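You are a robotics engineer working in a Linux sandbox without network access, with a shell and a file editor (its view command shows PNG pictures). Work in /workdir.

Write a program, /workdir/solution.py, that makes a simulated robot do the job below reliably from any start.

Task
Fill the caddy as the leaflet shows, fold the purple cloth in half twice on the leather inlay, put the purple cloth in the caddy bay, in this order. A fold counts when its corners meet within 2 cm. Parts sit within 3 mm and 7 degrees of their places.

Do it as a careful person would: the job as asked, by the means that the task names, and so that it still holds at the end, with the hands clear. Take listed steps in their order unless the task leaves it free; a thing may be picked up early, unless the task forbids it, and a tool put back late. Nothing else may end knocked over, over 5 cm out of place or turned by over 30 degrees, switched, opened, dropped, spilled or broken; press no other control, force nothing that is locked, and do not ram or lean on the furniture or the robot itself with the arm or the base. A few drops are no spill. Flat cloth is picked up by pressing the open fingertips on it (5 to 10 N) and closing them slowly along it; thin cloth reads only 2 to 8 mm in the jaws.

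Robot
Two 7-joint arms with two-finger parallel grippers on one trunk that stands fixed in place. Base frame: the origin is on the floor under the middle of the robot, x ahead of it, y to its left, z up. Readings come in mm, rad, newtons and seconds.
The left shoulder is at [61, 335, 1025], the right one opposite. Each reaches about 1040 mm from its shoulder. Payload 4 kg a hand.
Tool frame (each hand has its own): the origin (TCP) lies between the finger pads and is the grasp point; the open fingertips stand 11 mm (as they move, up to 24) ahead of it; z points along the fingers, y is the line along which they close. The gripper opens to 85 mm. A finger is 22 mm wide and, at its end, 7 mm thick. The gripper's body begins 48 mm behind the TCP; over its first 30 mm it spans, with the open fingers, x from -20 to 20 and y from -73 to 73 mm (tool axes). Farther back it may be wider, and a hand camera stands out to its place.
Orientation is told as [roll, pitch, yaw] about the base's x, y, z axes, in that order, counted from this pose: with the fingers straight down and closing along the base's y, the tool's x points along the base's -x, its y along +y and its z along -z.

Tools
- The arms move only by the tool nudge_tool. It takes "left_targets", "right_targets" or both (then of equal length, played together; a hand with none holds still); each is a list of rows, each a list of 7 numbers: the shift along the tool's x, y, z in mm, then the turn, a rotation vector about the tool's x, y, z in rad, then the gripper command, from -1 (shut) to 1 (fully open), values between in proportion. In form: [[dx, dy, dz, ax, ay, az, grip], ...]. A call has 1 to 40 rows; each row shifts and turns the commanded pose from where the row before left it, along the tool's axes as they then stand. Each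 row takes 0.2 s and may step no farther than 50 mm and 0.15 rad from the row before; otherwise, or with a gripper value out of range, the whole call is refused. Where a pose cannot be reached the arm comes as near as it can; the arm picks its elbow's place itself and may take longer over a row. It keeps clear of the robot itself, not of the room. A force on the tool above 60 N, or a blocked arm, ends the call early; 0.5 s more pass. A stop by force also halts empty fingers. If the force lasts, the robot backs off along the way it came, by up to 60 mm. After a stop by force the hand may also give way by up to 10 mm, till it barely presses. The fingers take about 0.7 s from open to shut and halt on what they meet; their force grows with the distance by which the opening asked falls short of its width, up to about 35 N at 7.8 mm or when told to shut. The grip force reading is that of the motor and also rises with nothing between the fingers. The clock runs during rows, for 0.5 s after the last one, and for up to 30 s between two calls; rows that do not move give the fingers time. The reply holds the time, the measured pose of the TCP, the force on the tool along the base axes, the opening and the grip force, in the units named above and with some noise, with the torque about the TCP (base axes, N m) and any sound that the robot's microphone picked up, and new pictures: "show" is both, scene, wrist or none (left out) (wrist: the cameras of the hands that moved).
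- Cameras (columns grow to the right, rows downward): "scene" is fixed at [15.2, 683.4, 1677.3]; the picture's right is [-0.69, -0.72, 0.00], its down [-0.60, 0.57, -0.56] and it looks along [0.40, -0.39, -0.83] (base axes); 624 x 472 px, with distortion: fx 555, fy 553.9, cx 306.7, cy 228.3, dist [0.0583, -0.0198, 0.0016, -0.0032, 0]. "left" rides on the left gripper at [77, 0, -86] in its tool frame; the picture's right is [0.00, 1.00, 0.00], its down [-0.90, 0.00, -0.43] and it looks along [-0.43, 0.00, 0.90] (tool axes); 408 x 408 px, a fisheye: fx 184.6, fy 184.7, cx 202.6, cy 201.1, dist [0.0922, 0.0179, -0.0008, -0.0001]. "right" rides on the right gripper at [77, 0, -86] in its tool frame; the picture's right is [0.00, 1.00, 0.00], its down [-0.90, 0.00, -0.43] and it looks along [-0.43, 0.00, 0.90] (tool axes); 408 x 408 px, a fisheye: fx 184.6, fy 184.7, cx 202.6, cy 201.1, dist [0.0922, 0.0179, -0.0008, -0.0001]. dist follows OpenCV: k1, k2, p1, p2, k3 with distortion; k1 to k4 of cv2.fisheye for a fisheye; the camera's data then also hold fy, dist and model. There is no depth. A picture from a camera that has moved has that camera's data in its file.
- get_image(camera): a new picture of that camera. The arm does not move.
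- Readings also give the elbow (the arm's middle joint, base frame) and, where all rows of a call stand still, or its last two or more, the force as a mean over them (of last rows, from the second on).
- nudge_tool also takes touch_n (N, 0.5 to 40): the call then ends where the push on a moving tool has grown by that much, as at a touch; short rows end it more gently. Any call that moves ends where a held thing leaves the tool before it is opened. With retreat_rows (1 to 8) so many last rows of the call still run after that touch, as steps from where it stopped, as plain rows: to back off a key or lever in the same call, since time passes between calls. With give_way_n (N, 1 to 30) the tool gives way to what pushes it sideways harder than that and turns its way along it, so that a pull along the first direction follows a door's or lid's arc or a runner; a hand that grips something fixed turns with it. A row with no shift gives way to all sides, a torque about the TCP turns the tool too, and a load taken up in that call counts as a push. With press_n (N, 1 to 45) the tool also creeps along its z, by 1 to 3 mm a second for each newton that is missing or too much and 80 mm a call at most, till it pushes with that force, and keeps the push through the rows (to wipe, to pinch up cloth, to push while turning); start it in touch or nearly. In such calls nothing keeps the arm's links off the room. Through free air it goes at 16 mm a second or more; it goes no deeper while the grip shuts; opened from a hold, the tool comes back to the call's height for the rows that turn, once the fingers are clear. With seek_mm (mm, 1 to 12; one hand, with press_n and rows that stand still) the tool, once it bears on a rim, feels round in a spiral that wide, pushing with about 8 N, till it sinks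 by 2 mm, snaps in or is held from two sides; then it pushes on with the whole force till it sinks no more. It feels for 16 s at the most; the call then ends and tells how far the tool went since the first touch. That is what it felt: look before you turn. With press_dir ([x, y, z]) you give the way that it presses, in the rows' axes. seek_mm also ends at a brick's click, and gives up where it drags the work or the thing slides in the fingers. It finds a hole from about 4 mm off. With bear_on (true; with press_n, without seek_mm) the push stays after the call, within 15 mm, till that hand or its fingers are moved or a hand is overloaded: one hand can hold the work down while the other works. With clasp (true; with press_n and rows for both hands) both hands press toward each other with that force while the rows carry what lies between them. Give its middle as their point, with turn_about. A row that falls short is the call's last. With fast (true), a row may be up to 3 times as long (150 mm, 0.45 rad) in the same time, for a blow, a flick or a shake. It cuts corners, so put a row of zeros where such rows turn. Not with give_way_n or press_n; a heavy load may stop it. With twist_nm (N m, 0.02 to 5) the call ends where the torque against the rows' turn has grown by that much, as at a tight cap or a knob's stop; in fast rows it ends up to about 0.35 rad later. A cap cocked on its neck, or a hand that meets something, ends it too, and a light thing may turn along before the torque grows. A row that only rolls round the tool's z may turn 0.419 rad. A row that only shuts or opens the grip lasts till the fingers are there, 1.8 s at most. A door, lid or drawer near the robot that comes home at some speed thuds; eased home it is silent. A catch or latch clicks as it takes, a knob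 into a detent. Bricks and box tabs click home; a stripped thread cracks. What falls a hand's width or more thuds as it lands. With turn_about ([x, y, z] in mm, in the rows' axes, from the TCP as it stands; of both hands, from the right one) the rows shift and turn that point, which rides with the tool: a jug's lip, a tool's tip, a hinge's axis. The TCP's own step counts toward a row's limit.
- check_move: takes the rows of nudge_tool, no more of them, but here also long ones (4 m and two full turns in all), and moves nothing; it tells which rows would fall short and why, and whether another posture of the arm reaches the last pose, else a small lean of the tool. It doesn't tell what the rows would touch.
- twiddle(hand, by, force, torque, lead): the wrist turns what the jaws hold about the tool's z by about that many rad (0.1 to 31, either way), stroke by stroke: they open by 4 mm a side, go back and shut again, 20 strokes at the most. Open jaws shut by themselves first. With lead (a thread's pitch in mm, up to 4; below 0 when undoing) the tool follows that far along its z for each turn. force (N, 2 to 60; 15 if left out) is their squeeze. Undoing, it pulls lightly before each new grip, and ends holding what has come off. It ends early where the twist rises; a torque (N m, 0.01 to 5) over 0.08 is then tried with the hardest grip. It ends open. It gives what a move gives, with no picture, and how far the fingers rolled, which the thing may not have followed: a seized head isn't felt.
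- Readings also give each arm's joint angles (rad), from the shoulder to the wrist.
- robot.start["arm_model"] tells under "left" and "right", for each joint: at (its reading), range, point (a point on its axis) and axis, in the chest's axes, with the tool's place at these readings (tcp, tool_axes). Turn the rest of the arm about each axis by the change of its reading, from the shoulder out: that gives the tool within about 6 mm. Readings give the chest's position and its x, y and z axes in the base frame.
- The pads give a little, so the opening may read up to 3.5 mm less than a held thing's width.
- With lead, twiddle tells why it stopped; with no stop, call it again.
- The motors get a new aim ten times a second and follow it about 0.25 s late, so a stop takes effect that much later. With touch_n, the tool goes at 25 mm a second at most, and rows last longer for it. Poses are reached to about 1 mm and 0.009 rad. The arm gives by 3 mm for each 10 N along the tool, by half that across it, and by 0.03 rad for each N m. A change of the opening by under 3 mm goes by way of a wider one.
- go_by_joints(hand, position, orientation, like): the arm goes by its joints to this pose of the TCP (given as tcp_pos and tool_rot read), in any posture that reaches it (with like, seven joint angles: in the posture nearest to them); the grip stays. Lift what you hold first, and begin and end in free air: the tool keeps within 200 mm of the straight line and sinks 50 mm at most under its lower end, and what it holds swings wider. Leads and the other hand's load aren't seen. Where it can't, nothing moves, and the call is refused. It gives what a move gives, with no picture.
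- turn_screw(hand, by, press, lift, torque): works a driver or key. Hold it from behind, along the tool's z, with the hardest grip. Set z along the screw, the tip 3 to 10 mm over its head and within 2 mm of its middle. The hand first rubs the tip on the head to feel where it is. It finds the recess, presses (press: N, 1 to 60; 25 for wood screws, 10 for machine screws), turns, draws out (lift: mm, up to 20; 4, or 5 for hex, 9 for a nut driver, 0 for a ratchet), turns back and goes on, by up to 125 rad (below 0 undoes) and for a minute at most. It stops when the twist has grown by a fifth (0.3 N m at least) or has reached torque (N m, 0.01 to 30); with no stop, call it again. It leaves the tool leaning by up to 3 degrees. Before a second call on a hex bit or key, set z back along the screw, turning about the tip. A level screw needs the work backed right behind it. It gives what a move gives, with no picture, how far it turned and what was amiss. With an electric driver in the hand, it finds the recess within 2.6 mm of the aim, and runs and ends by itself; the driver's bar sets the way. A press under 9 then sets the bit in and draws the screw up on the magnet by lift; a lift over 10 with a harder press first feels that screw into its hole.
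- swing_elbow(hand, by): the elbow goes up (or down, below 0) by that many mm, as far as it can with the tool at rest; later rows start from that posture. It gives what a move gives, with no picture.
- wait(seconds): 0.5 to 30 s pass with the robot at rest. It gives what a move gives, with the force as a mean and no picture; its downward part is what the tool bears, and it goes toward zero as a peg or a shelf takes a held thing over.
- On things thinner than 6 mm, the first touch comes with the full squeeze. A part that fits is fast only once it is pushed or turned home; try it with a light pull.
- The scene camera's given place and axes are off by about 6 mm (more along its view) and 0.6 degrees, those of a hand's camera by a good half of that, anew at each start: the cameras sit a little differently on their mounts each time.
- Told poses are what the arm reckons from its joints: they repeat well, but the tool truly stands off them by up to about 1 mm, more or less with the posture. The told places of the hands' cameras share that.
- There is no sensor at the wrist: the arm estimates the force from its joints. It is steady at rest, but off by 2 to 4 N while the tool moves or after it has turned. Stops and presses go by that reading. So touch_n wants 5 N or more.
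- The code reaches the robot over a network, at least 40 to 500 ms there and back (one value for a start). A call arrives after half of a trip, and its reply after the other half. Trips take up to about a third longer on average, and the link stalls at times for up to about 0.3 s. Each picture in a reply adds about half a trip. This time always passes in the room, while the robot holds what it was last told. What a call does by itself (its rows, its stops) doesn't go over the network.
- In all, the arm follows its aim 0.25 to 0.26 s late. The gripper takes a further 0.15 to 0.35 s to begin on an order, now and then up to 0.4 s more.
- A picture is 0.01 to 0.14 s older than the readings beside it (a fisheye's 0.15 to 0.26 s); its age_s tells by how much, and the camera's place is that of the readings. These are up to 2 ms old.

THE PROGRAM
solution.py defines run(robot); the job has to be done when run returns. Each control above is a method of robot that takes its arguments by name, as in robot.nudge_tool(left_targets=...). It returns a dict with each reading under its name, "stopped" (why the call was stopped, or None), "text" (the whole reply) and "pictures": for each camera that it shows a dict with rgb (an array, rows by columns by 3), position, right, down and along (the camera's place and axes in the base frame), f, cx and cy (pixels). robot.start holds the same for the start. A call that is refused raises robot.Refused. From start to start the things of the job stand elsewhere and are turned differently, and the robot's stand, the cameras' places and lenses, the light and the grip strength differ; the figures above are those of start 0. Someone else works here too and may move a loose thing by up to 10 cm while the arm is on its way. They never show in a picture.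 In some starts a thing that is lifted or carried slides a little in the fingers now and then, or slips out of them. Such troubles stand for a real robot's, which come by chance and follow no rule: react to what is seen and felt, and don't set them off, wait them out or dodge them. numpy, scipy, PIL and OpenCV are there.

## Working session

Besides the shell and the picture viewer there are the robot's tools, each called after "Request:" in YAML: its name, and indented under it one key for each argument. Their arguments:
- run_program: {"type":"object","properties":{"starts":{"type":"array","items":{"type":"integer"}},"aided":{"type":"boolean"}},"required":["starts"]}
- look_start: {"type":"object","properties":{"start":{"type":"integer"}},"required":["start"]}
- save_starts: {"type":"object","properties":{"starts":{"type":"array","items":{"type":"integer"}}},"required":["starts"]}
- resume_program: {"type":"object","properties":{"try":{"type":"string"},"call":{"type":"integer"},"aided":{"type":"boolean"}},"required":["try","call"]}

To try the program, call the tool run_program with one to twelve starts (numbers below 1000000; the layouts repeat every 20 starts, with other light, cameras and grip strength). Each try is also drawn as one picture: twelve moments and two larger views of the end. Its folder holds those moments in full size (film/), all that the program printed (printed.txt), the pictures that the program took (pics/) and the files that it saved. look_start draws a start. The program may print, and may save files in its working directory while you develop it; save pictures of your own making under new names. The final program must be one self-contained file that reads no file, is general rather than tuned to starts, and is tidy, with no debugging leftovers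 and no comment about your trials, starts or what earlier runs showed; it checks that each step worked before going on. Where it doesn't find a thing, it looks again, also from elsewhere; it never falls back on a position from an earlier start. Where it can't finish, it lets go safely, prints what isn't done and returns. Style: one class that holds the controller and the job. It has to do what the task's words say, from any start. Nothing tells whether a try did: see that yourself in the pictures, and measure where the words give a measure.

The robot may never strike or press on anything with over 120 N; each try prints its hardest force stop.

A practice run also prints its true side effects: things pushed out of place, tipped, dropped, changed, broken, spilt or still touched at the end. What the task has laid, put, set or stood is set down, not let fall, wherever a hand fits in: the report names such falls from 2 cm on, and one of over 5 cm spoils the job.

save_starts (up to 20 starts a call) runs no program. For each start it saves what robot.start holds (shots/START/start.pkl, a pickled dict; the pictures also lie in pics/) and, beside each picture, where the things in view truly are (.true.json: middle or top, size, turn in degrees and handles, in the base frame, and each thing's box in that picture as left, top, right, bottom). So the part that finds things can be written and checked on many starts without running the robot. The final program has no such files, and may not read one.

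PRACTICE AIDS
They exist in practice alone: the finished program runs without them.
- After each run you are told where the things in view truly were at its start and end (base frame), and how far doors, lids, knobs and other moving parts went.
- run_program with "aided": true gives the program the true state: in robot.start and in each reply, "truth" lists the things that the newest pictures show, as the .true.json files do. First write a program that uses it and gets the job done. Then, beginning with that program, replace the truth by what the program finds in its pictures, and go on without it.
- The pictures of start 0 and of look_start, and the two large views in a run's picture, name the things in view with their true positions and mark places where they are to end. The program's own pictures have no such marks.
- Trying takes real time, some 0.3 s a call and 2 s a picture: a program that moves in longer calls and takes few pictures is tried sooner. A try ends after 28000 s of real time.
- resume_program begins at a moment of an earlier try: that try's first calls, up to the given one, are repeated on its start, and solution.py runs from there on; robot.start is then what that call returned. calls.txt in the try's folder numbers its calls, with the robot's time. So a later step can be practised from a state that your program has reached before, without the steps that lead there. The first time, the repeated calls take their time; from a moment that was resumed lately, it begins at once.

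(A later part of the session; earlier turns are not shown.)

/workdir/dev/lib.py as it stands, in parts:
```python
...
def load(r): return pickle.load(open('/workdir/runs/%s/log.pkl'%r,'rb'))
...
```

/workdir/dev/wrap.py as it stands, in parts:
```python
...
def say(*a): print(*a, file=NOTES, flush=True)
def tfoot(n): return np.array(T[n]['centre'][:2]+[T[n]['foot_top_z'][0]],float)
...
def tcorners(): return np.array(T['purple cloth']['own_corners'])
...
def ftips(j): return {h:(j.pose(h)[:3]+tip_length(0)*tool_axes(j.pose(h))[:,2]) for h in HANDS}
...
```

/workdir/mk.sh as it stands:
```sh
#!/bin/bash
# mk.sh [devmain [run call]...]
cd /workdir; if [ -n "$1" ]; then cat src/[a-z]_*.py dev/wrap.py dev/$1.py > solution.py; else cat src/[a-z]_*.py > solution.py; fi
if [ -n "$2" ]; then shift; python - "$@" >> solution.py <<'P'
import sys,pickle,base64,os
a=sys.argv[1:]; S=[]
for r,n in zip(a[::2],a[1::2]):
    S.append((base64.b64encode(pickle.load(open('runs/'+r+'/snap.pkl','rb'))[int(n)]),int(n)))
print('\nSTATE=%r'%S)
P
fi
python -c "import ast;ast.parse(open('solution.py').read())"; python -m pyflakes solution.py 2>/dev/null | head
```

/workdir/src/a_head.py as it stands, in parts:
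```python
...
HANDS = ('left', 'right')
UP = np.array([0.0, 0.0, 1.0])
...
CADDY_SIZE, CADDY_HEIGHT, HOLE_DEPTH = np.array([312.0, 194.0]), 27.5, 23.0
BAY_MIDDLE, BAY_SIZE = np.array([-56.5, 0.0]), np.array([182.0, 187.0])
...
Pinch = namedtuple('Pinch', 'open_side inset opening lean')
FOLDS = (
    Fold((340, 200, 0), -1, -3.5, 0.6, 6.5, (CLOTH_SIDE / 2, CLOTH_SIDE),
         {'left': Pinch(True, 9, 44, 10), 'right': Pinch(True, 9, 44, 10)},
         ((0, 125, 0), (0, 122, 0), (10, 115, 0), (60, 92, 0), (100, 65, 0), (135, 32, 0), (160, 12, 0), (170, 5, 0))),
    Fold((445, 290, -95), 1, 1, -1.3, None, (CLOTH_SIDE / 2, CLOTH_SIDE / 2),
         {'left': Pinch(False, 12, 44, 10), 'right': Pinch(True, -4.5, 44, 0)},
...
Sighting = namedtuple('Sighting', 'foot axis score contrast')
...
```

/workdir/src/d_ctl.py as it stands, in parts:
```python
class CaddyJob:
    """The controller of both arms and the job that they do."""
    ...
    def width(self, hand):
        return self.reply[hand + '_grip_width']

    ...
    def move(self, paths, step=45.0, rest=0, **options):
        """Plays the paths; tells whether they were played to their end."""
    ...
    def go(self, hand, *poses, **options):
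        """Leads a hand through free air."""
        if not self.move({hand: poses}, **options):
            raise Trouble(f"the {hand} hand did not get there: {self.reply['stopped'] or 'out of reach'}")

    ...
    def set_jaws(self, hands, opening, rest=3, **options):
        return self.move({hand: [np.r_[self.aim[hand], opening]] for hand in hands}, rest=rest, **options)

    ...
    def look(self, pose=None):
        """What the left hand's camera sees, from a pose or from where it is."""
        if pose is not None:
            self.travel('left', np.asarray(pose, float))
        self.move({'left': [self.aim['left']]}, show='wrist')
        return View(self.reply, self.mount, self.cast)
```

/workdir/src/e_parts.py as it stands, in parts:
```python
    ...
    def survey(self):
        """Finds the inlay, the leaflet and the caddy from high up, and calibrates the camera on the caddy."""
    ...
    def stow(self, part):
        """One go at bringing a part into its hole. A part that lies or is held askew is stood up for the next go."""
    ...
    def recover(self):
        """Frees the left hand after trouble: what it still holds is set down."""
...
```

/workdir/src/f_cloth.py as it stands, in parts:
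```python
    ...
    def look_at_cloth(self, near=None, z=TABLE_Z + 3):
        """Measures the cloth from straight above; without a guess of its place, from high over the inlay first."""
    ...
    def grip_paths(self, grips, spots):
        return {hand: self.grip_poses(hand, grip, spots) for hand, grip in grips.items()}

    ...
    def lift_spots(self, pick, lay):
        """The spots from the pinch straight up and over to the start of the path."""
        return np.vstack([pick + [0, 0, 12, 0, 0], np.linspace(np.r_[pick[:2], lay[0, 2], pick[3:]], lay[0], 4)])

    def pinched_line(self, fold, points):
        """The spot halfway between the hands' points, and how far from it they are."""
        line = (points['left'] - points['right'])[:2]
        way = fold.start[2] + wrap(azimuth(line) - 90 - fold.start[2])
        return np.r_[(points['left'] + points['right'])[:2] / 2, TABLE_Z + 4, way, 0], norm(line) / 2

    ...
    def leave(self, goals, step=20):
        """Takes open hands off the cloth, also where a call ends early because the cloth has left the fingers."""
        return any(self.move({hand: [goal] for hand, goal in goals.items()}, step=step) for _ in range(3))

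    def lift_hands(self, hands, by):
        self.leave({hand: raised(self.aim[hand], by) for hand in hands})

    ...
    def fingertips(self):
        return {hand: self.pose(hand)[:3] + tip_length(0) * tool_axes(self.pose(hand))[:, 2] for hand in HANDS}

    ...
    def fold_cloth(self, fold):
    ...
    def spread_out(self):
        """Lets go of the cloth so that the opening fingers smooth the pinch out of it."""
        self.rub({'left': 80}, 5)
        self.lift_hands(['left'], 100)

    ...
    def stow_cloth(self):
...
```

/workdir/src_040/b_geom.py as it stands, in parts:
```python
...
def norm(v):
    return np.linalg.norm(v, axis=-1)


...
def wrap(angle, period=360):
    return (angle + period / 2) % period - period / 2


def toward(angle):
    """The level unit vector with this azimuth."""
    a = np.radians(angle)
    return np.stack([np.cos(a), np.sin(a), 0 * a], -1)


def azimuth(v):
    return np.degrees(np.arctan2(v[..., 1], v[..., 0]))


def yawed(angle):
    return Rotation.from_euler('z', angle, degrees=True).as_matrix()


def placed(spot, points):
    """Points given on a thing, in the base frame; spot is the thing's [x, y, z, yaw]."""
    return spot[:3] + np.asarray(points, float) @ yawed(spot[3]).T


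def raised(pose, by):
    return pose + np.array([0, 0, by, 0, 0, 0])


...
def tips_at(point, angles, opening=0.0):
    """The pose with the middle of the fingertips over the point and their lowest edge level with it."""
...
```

```bash
cd /workdir; cat runs/042_start153/notes.txt | cut -c1-170 | head -40; sed -n '/^def pk/,$p' runs/042_start153/solution.py | grep -v "^STATE" | cut -c1-200 | tail -22
```

```text
  plan [521.3 161.2 744.  -97.1   0. ] [(45.6, 1.0, 10.0), (-45.6, 1.0, 10.0)]
  rub 193 {'left': 0, 'right': 0} w [9.6, 11.6] tips [array([567.8, 155.3, 743.4]), array([479.6, 168.1, 742.6])] q [array([ 0.1, -0.1,  1.1, -0.1]), array([ 0.2, -0. ,  
  rub 194 {'left': 70, 'right': 62} w [70.5, 62.8] tips [array([565.1, 155.5, 735.2]), array([477.5, 166.7, 736.7])] q [array([ 0.1, -0.1,  1.1, -0.1]), array([ 0.2, -0. 
False
   pinch w 69.9 62.4 along [-114 -109  128  129] across [-10  -4 -10 -10] spread 243 F 1
   hang -0.5 w 69.9 62.4 along [  8  14 250 251] across [53 58 44 44] spread 243 F -0
             laid 15 w 69.5 61.6 along [-163 -158   84   86] across [44 50 52 53] spread 249 F 1
   hang 1.0 w 69.9 62.4 along [ 20  24 267 268] across [52 59 53 53] spread 248 F 0
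             laid 15 w 69.5 61.6 along [-141 -136  106  108] across [42 49 56 56] spread 249 F -1
   hang 2.5 w 69.9 62.4 along [ 42  47 289 290] across [51 57 52 52] spread 248 F 1
             laid 15 w 69.2 61.6 along [-119 -115  126  128] across [44 52 61 62] spread 247 F 1
   hang 2.5 w 69.9 62.4 along [ 63  67 309 310] across [51 57 57 57] spread 248 F 1
             laid 40 w 69.5 61.6 along [-100  -95  146  147] across [46 53 66 66] spread 248 F 1
   hang 2.5 w 69.9 62.4 along [ 83  87 329 331] across [53 60 58 58] spread 249 F 0
             laid 7 w 69.5 61.6 along [-73 -70 169 171] across [47 55 72 72] spread 245 F -0
   hang 4.0 w 69.9 62.4 along [108 112 353 355] across [53 60 64 64] spread 247 F 0
             laid 15 w 69.5 61.2 along [-51 -48 181 183] across [50 56 79 79] spread 235 F 1
end 227 489.3 elbow 163.10000000000002 218
def pk(j,tag,pic=False):
    j.move({h:[j.aim[h]] for h in (HANDS if pic else ['left'])},show='wrist'); C=tcorners()[[0,3,2,1]]; t=ftips(j)
    way=azimuth(t['left']-t['right'])-90; D=(C-t['right'])@yawed(way)
    say('  ',tag,'w',j.width('left'),j.width('right'),'along',D[:,0].round().astype(int),'across',D[:,1].round().astype(int),'spread %.0f'%spread(C),'F %.0f'%((np.subtract(j.reply['right_contact_force
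def main(j):
    fold=FOLDS[1]
    pick,grips=j.plan_pinch(fold); j.hover(fold,pick,grips); lay=j.lay_spots(fold,abs(grips['left'].across))
    say(j.pinch(fold,pick,grips)); pk(j,'pinch',1)
    pick,half=j.pinched_line(fold,ftips(j))
    G=lambda d:{h:g._replace(across=np.sign(g.across)*(half+d)) for h,g in grips.items()}
    j.move(j.grip_paths(G(-0.5),j.lift_spots(pick,lay)),step=15,rest=2)
    for d,step in ((-0.5,15),(1,15),(2.5,15),(2.5,40),(2.5,7),(4,15)):
        j.move(j.grip_paths(G(d),lay[:1]),rest=3); pk(j,'hang %.1f'%d,1)
        j.move(j.grip_paths(G(d),lay[1:]),step=step); pk(j,'          laid %d'%step)
        j.move(j.grip_paths(G(d),[lay[4]+[0,0,45,0,-20],lay[0]]),step=30)
```

```bash
cd /workdir; grep -h -E "VAR|pk|SPREAD|strip|TROUB" runs/081_start22[1235]/notes.txt runs/081_start227/notes.txt runs/081_start23*/notes.txt | cut -c1-140 | grep -v "across \[2[34]" | head -60; cat runs/054_start153/notes.txt | cut -c1-170 | head -30
```

```text
VARIANT 1 (1, 19, -4.5)
cloth 200 size [140 255] strip top-bottom L [ 8 10 -1] R [-29  11  -1] len 249 at [404. 205.]
  pk pinched 213 w 2.8 0.4 along [-113  122  115 -121] across [25 67 31 33] z [2 1 1 1]
cloth 221 size [147 254] strip top-bottom L [ 8  9 -1] R [-33  13   0] len 246 at [410. 205.]
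  pk pinched 234 w 2.8 0.0 along [-115  121  115 -123] across [26 70 32 33] z [2 1 1 1]
cloth 242 size [150 254] strip top-bottom L [ 8 10 -1] R [-34  14   0] len 246 at [413. 204.]
VARIANT 2 (1, 19, -4.5)
cloth 206 size [130 258] strip top-bottom L [ 8 -3 -1] R [ 4 -1  0] len 249 at [402. 172.]
  pk pinched 219 w 1.7 0.0 along [-115  129  130 -112] across [ 9 37 40 17] z [2 1 1 1]
cloth 227 size [137 250] strip top-bottom L [ 5 -7 -1] R [ 4 -1  0] len 244 at [409. 158.]
cloth 245 size [140 251] strip top-bottom L [ 3 -7 -1] R [ 6 -5  0] len 247 at [412. 162.]
  pk pinched 257 w 2.7 0.0 along [-110  128  130 -106] across [22 46 53 23] z [2 1 1 1]
cloth 266 size [139 251] strip top-bottom L [ 2 -7 -1] R [ 8 -6  0] len 246 at [414. 166.]
  pk pinched 278 w 2.4 0.0 along [-111  126  129 -107] across [21 44 51 22] z [2 1 1 1]
cloth 288 size [139 250] strip top-bottom L [ 2 -7 -1] R [ 8 -7  0] len 246 at [416. 171.]
  pk pinched 300 w 2.0 0.0 along [-109  127  130 -105] across [19 45 52 20] z [2 1 1 1]
cloth 309 size [140 252] strip top-bottom L [ 0 -9 -1] R [ 9 -8  0] len 245 at [417. 170.]
VARIANT 3 (0, 19, -5)
cloth 196 size [131 254] strip top-bottom L [ 6 -4 -1] R [ 3 -3  0] len 249 at [402. 203.]
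  pk pinched 209 w 4.0 0.0 along [-122  120  119 -119] across [19 25 31 26] z [2 1 1 1]
cloth 217 size [134 249] strip top-bottom L [ 5 -2 -1] R [ 8 -1  0] len 247 at [405. 212.]
  pk pinched 230 w 1.9 1.3 along [-123  113  118 -120] across [16 13 28 23] z [2 1 1 1]
VARIANT 5 (1, 19, -3)
cloth 194 size [130 257] strip top-bottom L [ 7 -3 -1] R [ 2 -3 -1] len 250 at [418. 204.]
  pk pinched 207 w 2.0 0.0 along [-130  117  114 -123] across [27 24 25 31] z [2 2 1 1]
cloth 215 size [135 251] strip top-bottom L [ 5 -3 -1] R [ 0  1 -1] len 246 at [423. 208.]
cloth 235 size [135 253] strip top-bottom L [ 6 -4 -1] R [ 2  0 -1] len 246 at [424. 210.]
  pk pinched 247 w 8.4 0.0 along [-125  122  120 -118] across [22 23 24 25] z [2 2 1 1]
cloth 254 size [136 252] strip top-bottom L [ 5 -6 -1] R [ 2 -1  0] len 245 at [427. 214.]
  pk pinched 267 w 2.0 0.0 along [-125  120  119 -120] across [19 24 25 22] z [2 2 1 1]
cloth 275 size [135 253] strip top-bottom L [ 5 -5 -1] R [ 2  1 -1] len 245 at [427. 216.]
cloth 295 size [136 252] strip top-bottom L [ 7 -5 -1] R [ 3  0 -1] len 246 at [429. 217.]
VARIANT 7 (1, 19, -6)
  pk pinched 196 w 1.9 2.4 along [ -91 -105  112  102] across [251   1  -4 244] z [1 1 1 2]
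cloth 208 size [130 262] strip top-bottom L [-5 -8 -1] R [ 3 -8 -1] len 249 at [406. 210.]
  pk pinched 220 w 1.9 0.0 along [-127  119  120 -118] across [29 31 33 23] z [2 2 1 1]
cloth 228 size [130 257] strip top-bottom L [ 0 -6 -1] R [ 2 -2  0] len 246 at [408. 204.]
cloth 249 size [132 255] strip top-bottom L [ 2 -5 -1] R [ 2  0 -1] len 245 at [409. 207.]
  pk pinched 261 w 1.6 0.0 along [-126  117  114 -117] across [34 42 41 32] z [2 2 1 1]
cloth 269 size [137 250] strip top-bottom L [ 1 -7 -1] R [ 0  2 -1] len 241 at [413. 204.]
  pk pinched 282 w 1.6 0.0 along [-127  117  113 -119] across [36 40 39 34] z [2 2 1 1]
cloth 289 size [137 247] strip top-bottom L [ 4 -6 -1] R [ 0  2 -1] len 241 at [414. 198.]
  pk pinched 301 w 1.9 0.0 along [-129  111  112 -118] across [43 39 38 35] z [2 2 1 1]
cloth 310 size [141 250] strip top-bottom L [-2 -9 -1] R [ 1 -3 -1] len 244 at [417. 204.]
VARIANT 10 (1, 19, -4.5)
cloth 196 size [130 257] strip top-bottom L [ 9 -4 -1] R [ 2 -2  0] len 248 at [402. 174.]
  pk pinched 209 w 1.6 0.0 along [-124  118  116 -120] across [21 25 28 26] z [2 2 1 1]
cloth 216 size [133 255] strip top-bottom L [ 7 -4 -1] R [ 4  1 -1] len 246 at [406. 176.]
  pk pinched 228 w 3.1 1.6 along [-125  119  117 -119] across [21 26 29 26] z [2 2 1 1]
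VARIANT 11 (0, 19, -5)
   TROUBLE in grasp 85 the left hand did not get there: stopped in row 4 (left hand): the held thing left the tool; the commanded pose is no
cloth 227 size [130 258] strip top-bottom L [ 7 -2 -1] R [ 4 -2  0] len 250 at [403. 173.]
  pk pinched 239 w 1.6 0.0 along [-129  118  115 -123] across [33 24 25 35] z [2 2 1 1]
cloth 247 size [134 254] strip top-bottom L [ 6 -4 -1] R [ 3  2 -1] len 244 at [406. 173.]
cloth 268 size [134 252] strip top-bottom L [ 7 -1 -1] R [ 0  3 -1] len 245 at [407. 169.]
cloth 289 size [134 252] strip top-bottom L [ 7 -2 -1] R [ 1  4 -1] len 244 at [406. 162.]
  pk pinched 302 w 1.6 0.0 along [-127  119  114 -124] across [30 26 24 34] z [2 2 1 1]
cloth 310 size [132 250] strip top-bottom L [ 8  0 -1] R [ 1  5 -1] len 245 at [406. 161.]
cloth 331 size [134 251] strip top-bottom L [ 7 -2 -1] R [ 0  5 -1] len 242 at [405. 153.]
(1, 18, 25, 33, -3, 20, 0)  pinch 192 w 2.9 tip [23 22  1] top [24 -2  7] bot [18  7  0] |  lift 194 w 1.6 tip [28 14 18] top [ 27 -10  21] bot [8 4 1]
   MOVED 197 398.2 silver dip jar [689.0, 481.0, 770.0] [724.0, 501.0, 770.0] -29.0 -40.0 tilt 0 tcp [517.1, 357.9, 782.7]
   MOVED 197 398.2 polish bottle [692.0, 418.0, 785.0] [715.0, 438.0, 785.0] 68.0 57.0 tilt 0 tcp [517.1, 357.9, 782.7]
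   MOVED 197 398.2 rinse bottle [691.0, 359.0, 782.0] [702.0, 380.0, 782.0] -37.0 -49.0 tilt 0 tcp [517.1, 357.9, 782.7]
   MOVED 197 398.2 rouge stick [630.0, 487.0, 774.0] [668.0, 518.0, 774.0] 127.0 115.0 tilt 0 tcp [517.1, 357.9, 782.7]
   MOVED 197 398.2 swab tube [631.0, 440.0, 777.0] [659.0, 471.0, 777.0] -141.0 -152.0 tilt 0 tcp [517.1, 357.9, 782.7]
   MOVED 197 398.2 wax stick [631.0, 393.0, 775.0] [650.0, 426.0, 775.0] -56.0 -68.0 tilt 0 tcp [517.1, 357.9, 782.7]
   MOVED 197 398.2 dusting brush [630.0, 351.0, 781.0] [641.0, 385.0, 781.0] 26.0 15.0 tilt 0 tcp [517.1, 357.9, 782.7]
   MOVED 197 398.2 caddy [565.0, 421.0, 754.0] [591.0, 466.0, 754.0] -90.0 -101.0 tilt 0 tcp [517.1, 357.9, 782.7]
(-1, 18, 25, 50, -2.5, 9, 1)  plow 207 w 51.2 tip [ 47 -20  -2] top [41  8  1] bot [ 22 -11   0] |  lift 210 w 2.9 tip [ 25 -17  25] top [24  7 56] bot [25 -8 24]
(1, 18, 25, 50, -2.5, 15, 1)  plow 220 w 52.4 tip [46 21 -3] top [ 32 -11   5] bot [30  6  1] |  lift 223 w 2.3 tip [22 15 22] top [22 -8 41] bot [21  1 21]
(-1, 18, 25, 33, -5, 9, 0)  pinch 236 w 5.2 tip [ 22 -21   3] top [25  9  3] bot [13 -8  1] |  lift 238 w 1.6 tip [ 28 -16  24] top [31 12 30] bot [4 0 1]
(1, 18, 35, 43, -4, 15, 0)  pinch 251 w 6.4 tip [34 21  1] top [23 -1 14] bot [31 11  0] |  lift 253 w 3.6 tip [36 15 23] top [28 -9 30] bot [35  7 20]
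   MOVED 256 496.9 rouge stick [668.0, 519.0, 774.0] [671.0, 521.0, 774.0] 115.0 114.0 tilt 0 tcp [475.8, 345.7, 787.4]
   MOVED 256 496.9 caddy [591.0, 469.0, 754.0] [592.0, 472.0, 754.0] -102.0 -103.0 tilt 0 tcp [475.8, 345.7, 787.4]
(-1, 18, 25, 33, 0, 30, 0)  pinch 263 w 11.6 tip [ 14 -22   0] top [18 -2 28] bot [ 10 -10   0] |  lift 265 w 2.3 tip [ 36 -14  12] top [35  5 39] bot [35 -3 12]
end 270 520.3 elbow 458.1 256
```

```bash
cd /workdir; ls shots | tr '\n' ' '; python - <<'E'
import json,glob,numpy as np
names=['silver dip jar','rinse bottle','polish bottle','rouge stick','wax stick','swab tube','dusting brush']
for s in range(20):
    T={}
    for f in glob.glob('/workdir/shots/%d/**/*.true.json'%s,recursive=True):
        d=json.load(open(f)); d=d if isinstance(d,list) else d.get('things',d)
        for t in d: T[t['name']]=t
    if not T: continue
    i=T['leather inlay']; ic=i.get('top',i.get('centre')); c=T['purple cloth']['centre']
    print(s,np.round(ic[:2]),'cloth',np.round(np.subtract(c,ic)[:2]),[(n[:3],*np.round(np.subtract(T[n]['centre'],ic)[:2]).astype(int).tolist()) for n in names if n in T and T[n]['centre'][1]-ic[1]>-240],len([n for n in names if n in T]))
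E
```

```text
0 1 10 11 12 13 14 15 16 17 18 19 2 3 4 5 6 7 8 9 0 [520. 280.] cloth [-16. -50.] [('sil', 70, -83), ('rin', -10, -227), ('pol', -179, -150), ('rou', -123, -76), ('wax', -7, -164), ('dus', 47, -239)] 7
1 [420. 230.] cloth [ 2. -2.] [('sil', -105, -136), ('pol', 49, -104)] 7
2 [520. 130.] cloth [-17. -55.] [('sil', -114, -134), ('swa', 147, -126), ('dus', -124, -234)] 7
3 [520. 230.] cloth [ 1. -1.] [('rin', 239, -228), ('pol', 126, -130), ('swa', -187, -211)] 7
4 [520. 230.] cloth [ 26. -24.] [('sil', -125, -133), ('rin', 38, -131), ('rou', -128, -218), ('swa', 119, -66), ('dus', -36, -223)] 7
5 [570. 180.] cloth [ 10. -53.] [('sil', 206, -237), ('swa', -182, -218), ('dus', 146, -59)] 7
6 [470. 280.] cloth [  2. -29.] [('sil', -41, -164)] 7
7 [520. 230.] cloth [63.  5.] [('sil', 26, -150), ('rin', -76, -231), ('swa', -176, -100), ('dus', 197, -210)] 7
8 [420. 230.] cloth [ 2. -2.] [('rin', -153, -42), ('pol', -21, -170), ('swa', 84, -89)] 7
9 [420. 180.] cloth [-26. -38.] [('sil', 10, -125), ('pol', 165, -144), ('wax', 55, -231), ('swa', -178, -199)] 7
10 [520. 130.] cloth [ 60. -12.] [('pol', -39, -126), ('rou', 87, -102), ('wax', 158, -134), ('swa', 71, -235)] 7
11 [520. 130.] cloth [-26. -38.] [('pol', -10, -131), ('rou', 134, -103), ('wax', -202, -218)] 7
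12 [420. 130.] cloth [ 14. -33.] [('sil', -76, -112), ('wax', 157, -78)] 7
13 [570. 130.] cloth [ 2. -1.] [('rin', -87, -237), ('pol', 61, -75), ('rou', -30, -116), ('wax', -46, -173)] 7
14 [520. 230.] cloth [63.  7.] [('pol', -125, -101), ('wax', -123, -182), ('swa', 158, -78)] 7
15 [570. 280.] cloth [ 1. -1.] [('rin', 47, -153), ('swa', 166, -121)] 7
16 [420. 180.] cloth [ 45. -32.] [('sil', 63, -57), ('rin', -203, -183)] 7
17 [570. 130.] cloth [52. -2.] [('pol', -169, -153), ('swa', 32, -79)] 7
18 [520. 180.] cloth [ 46. -49.] [('pol', -158, -87), ('rou', -158, -169)] 7
19 [420. 180.] cloth [  7. -39.] [('rin', -11, -122), ('pol', 154, -187), ('rou', 86, -144), ('dus', -40, -199)] 7
```

```bash
cd /workdir; for r in 043 044 045 049 050 051 060 064 065 066 067 068 070 072 076 077 078; do R=$(ls -d runs/${r}_*); echo "== ${R##*/} $(grep -m1 -E '^(DRAG|D,FS|AIM)' $R/solution.py | sed 's/.*=//' | cut -c1-50)"; grep -E "pinch|hang|lift" $R/notes.txt | grep along | head -2 | cut -c1-130; done
```

```text
== 043_start153 
   pinch w 11.2 3.6 along [-108 -106  106  108] across [-1  5 -6 -7] spread 216 F 1
   hang -0.5 w 10.4 3.6 along [-14  -6  -2  -1] across [ 3 10  3 -1] spread 13 F 1
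== 044_start153 
   pinch w 3.2 3.6 along [-110 -103  105  109] across [-8 -7 14 10] spread 220
== 045_start153 
   pinch w 2.0 2.0 along [-110  106 -109  108] across [246 244  -4  -6] spread 216
== 049_start201 
  pk pinch 215 w 1.9 1.6 along [-115  109  106  -94] across [77 82 94 84] z [1 1 1 3]
  pk hang 217 w 1.9 1.6 along [-42  75   9 -26] across [ -8 -51 101  91] z [ 1  1 36 45]
== 050_start205 
  pk pinch 202 w 2.4 2.4 along [-113   94   94  -93] across [70 86 92 78] z [1 1 2 3]
  pk hang 204 w 2.4 2.4 along [-24  -2  -1 -25] across [27 80 95 72] z [10 28 38 53]
== 051_start204 
  pk pinch 231 w 4.7 7.4 along [-93 110  95 -95] across [109  77  99  97] z [1 1 1 3]
  pk hang 233 w 2.3 2.3 along [ -7   7   8 -15] across [107  65 108  90] z [38 15 47 43]
== 060_start159 10,50,16,17,10,5,4
   pinch 224 w 2.7 2.7 along [-103 -101  109  106] across [-29 -21  18   7] z [2 1 1 1] spread 217
   hang 226 w 2.7 2.7 along [-20 -13  -2  16] across [-21  -8  15   9] z [27 22 21 27] spread 47
== 064_start159 12,15,52,18,16,10,5,9
   pinch 221 w 2.7 2.3 c0321 along [-99 -97 109 101] across [-33 -25   6  -4] z [2 1 1 1] spread 212
   hang 223 w 2.7 2.3 c0321 along [-36 -21  -2  14] across [-31  -9   8  11] z [43 24 18 31] spread 66
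== 065_start159 1.3,-1,52,18,11,9
   pinch 210 w 3.6 2.3 c0321 along [-96 -93  98  96] across [-18 -11   1  -8] z [2 1 1 1] spread 194
   hang 212 w 3.1 2.3 c0321 along [-38 -24  -2   1] across [-11  -1  -8   5] z [44 43 23 23] spread 47
== 066_start153 1.3,-1,52,18,11,9
   pinch 196 w 3.2 12.3 c0321 along [-96 -93 106 112] across [-13  -4   0   2] z [2 1 1 1] spread 209
   hang 198 w 2.9 12.0 c0321 along [-11  -6  10  14] across [-11  -5   1   8] z [38 37 18 21] spread 35
== 067_start152 1.3,-1,52,18,11,9
   pinch 205 w 3.2 4.3 c0321 along [-99 -97 108 110] across [-10  -5   3   0] z [2 1 1 2] spread 209
   hang 207 w 3.2 4.0 c0321 along [-33 -10   4   6] across [ 2 14  2 11] z [32 19 18 22] spread 42
== 068_start152 1.3,1,44,12,-6,9,{"left":10,"right":0}
   pinch 205 w 4.0 1.4 c0321 along [-113 -106  107  109] across [10 16 14 11] z [2 1 1 2] spread 222
   hang 207 w 2.5 1.4 c0321 along [-26 -23   7  13] across [14  8 21 21] z [33 35 27 28] spread 41
== 070_start153 1.3,1,44,12,-6,9,{"left":10,"right":0}
   pinch 194 w 2.3 0.0 c0321 along [-105  -96  101  101] across [ 6  9 10 10] z [2 1 1 2] spread 206
   hang 196 w 2.3 0.0 c0321 along [-104  -96   98  100] across [ 4  6 10  9] z [2 1 1 2] spread 205
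== 072_start153 1.3,1,44,12,-7.5,9,{"left":10,"right":0}
   pinch 194 w 4.0 1.2 c0321 along [-114 -104   94  105] across [15 18  7  8] z [2 1 1 1] spread 219
   hang 196 w 3.2 1.2 c0321 along [-19 -13  -2  12] across [ 4 25  4 17] z [31 16 39 23] spread 34
== 076_start153 1.3,1,44,12,2,9,{"left":10,"right":0}
   pinch 196 w 2.9 0.0 c0321 along [-104 -112  104   93] across [-2 14  5 -6] z [2 1 1 1] spread 216
   hang 198 w 2.3 0.0 c0321 along [-116 -124  107   97] across [ 6 24  9 -3] z [1 1 1 1] spread 231
== 077_start152 1.3,1,44,12,2,9,{"left":10,"right":0}
   pinch 205 w 4.3 4.3 c0321 along [-100 -105  108  107] across [-8  6  6  2] z [2 1 1 1] spread 213
   hang 207 w 2.5 3.6 c0321 along [-15  -7   1  17] across [-4  6 16  5] z [35 23 22 31] spread 34
== 078_start159 1.3,1,44,12,2,9,{"left":10,"right":0}
   pinch 213 w 2.1 2.1 c0321 along [-106 -104  109  103] across [-7  2  9 -4] z [2 1 1 1] spread 215
   hang 215 w 2.1 2.1 c0321 along [-24 -19   4   4] across [-2  0 19  2] z [30 29 22 34] spread 36
```

Request:
save_starts:
  starts: [306,326,346,366,386,406,301,321,341,312,332,352]

```text
shots/306: start.pkl, pics/000_scene.true.json, pics/000_right.true.json, pics/000_left.true.json
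shots/326: start.pkl, pics/000_scene.true.json, pics/000_right.true.json, pics/000_left.true.json
shots/346: start.pkl, pics/000_scene.true.json, pics/000_right.true.json, pics/000_left.true.json
shots/366: start.pkl, pics/000_scene.true.json, pics/000_right.true.json, pics/000_left.true.json
shots/386: start.pkl, pics/000_scene.true.json, pics/000_right.true.json, pics/000_left.true.json
shots/406: start.pkl, pics/000_scene.true.json, pics/000_right.true.json, pics/000_left.true.json
shots/301: start.pkl, pics/000_scene.true.json, pics/000_right.true.json, pics/000_left.true.json
shots/321: start.pkl, pics/000_scene.true.json, pics/000_right.true.json, pics/000_left.true.json
shots/341: start.pkl, pics/000_scene.true.json, pics/000_right.true.json, pics/000_left.true.json
shots/312: start.pkl, pics/000_scene.true.json, pics/000_right.true.json, pics/000_left.true.json
shots/332: start.pkl, pics/000_scene.true.json, pics/000_right.true.json, pics/000_left.true.json
shots/352: start.pkl, pics/000_scene.true.json, pics/000_right.true.json, pics/000_left.true.json
```

```bash
cd /workdir; python - <<'E' >> dev/wrap.py
import pickle
S=[306,326,346,366,386,406,301,321,341,312,332,352]
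print('PRINTS=',[[round(float(x),1) for x in pickle.load(open('shots/%d/start.pkl'%s,'rb'))['pictures']['scene']['position']] for s in S])
E
cat >> dev/wrap.py <<'E'
def index(j): return int(np.argmin(norm(np.array(PRINTS)-j.robot.start['pictures']['scene']['position'])))
def quick(j):
    j.survey()
    for _ in range(4):
        j.seen={p:Sighting(tfoot(p.name),UP,1.0,0.0) for p in j.waiting}
        try:
            for p in [p for p in j.waiting if tfoot(p.name)[1]-j.inlay[1]>-200]: j.stow(p)
            break
        except Trouble: j.recover(); j.look([450,0,1060,0,25,0])
    j.look_at_cloth()
def hp(j,tag,hands=('right',)):
    j.move({h:[j.aim[h]] for h in hands},show='wrist'); C=tcorners()[[3,0,1,2]]; t=ftips(j)
    way=azimuth(t['left']-t['right'])-90; D=(C-t['right'])@yawed(way)
    say('   ',tag,j.robot.n,'w',j.width('left'),j.width('right'),'al',D[:,0].round().astype(int),'ac',D[:,1].round().astype(int),'z',(C[:,2]-740).astype(int))
def cp(j,tag):
    j.move({'left':[j.aim['left']]},show='wrist'); C=tcorners()[[3,0,1,2]]; D=(C-ftips(j)['left'])@yawed(j.aim['left'][3])
    say('   ',tag,j.robot.n,'w',j.width('left'),'al',D[:,0].round().astype(int),'ac',D[:,1].round().astype(int),'z',D[:,2].round().astype(int))
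E
tail -22 dev/wrap.py | head -3
cat > dev/m26.py <<'E'
def lay(self, fold, grips, lay):
    pick, half = self.pinched_line(fold, self.fingertips())
    grips = {hand: grip._replace(across=np.sign(grip.across) * (half - 0.5)) for hand, grip in grips.items()}
    self.move(self.grip_paths(grips, [pick+[0,0,12,0,0],pick+[0,0,45,0,0]]), step=15); hp(self,'up45')
    self.move(self.grip_paths(grips, self.lift_spots(pick, lay)[1:]), step=15, rest=2); hp(self,'hang')
    self.move(self.grip_paths(grips, lay[1:]), step=15); hp(self,'laid')
    self.set_jaws(HANDS, 24)
    slant = np.sin(np.radians(lay[-1, 4])) * toward(lay[-1, 3])
    for ahead, up in ((32, 25), (52, 70)):
        spot = lay[-1] + [*(ahead * slant + up * UP), 0, -up * lay[-1, 4] / 250]
        self.leave({hand: poses[0] for hand, poses in self.grip_paths(grips, spot).items()}, step=12)
def carry_cloth(self, ahead, aside):
    heading = self.aim['left'][3]
    heading += wrap(self.caddy[3] - heading, 90)
    bay = placed(self.caddy, [*BAY_MIDDLE, -HOLE_DEPTH])
    goal = tips_at(placed(np.r_[bay, heading], [ahead, aside, 11]), [heading, 0, 0])
    cp(self,'c0'); self.lift_hands(['left'], 130)
    self.go('left', np.r_[goal[:2], self.aim['left'][2], goal[3:]], step=20, rest=2)
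    self.go('left', raised(goal,35), step=12); cp(self,'c35')
    self.go('left', goal, step=12); cp(self,'cdown')
    self.spread_out()
CaddyJob.carry_cloth=carry_cloth
def main(j):
    global FOLDS
    i=index(j); W,IR,LEAN=[(44,-4.5,0),(60,13,10),(80,13,10)][i%3]; say('VARIANT',i,W,IR,LEAN)
    quick(j); j.fold_cloth(FOLDS[0])
    k=(125-W/2)/103; path=np.array(FOLDS[1].path,float); path[:,0]*=k; path[:-1,1]*=k
    f=FOLDS[1]._replace(pinches={'left':Pinch(False,12,W,10),'right':Pinch(True,IR,W,LEAN)},path=path)
    CaddyJob.lay=lay
    old=CaddyJob.has_cloth; CaddyJob.has_cloth=lambda s,h,least=0.7,most=14: old(s,h,least,most)
    j.fold_cloth(f); CaddyJob.has_cloth=old
    j.stow_cloth()
E
./mk.sh m26
```

```text
    return o
def layout():
    c=T['purple cloth']['centre'][:2]; return int(np.argmin([norm(np.subtract(c,x)) for x in LAYOUTS]))
```

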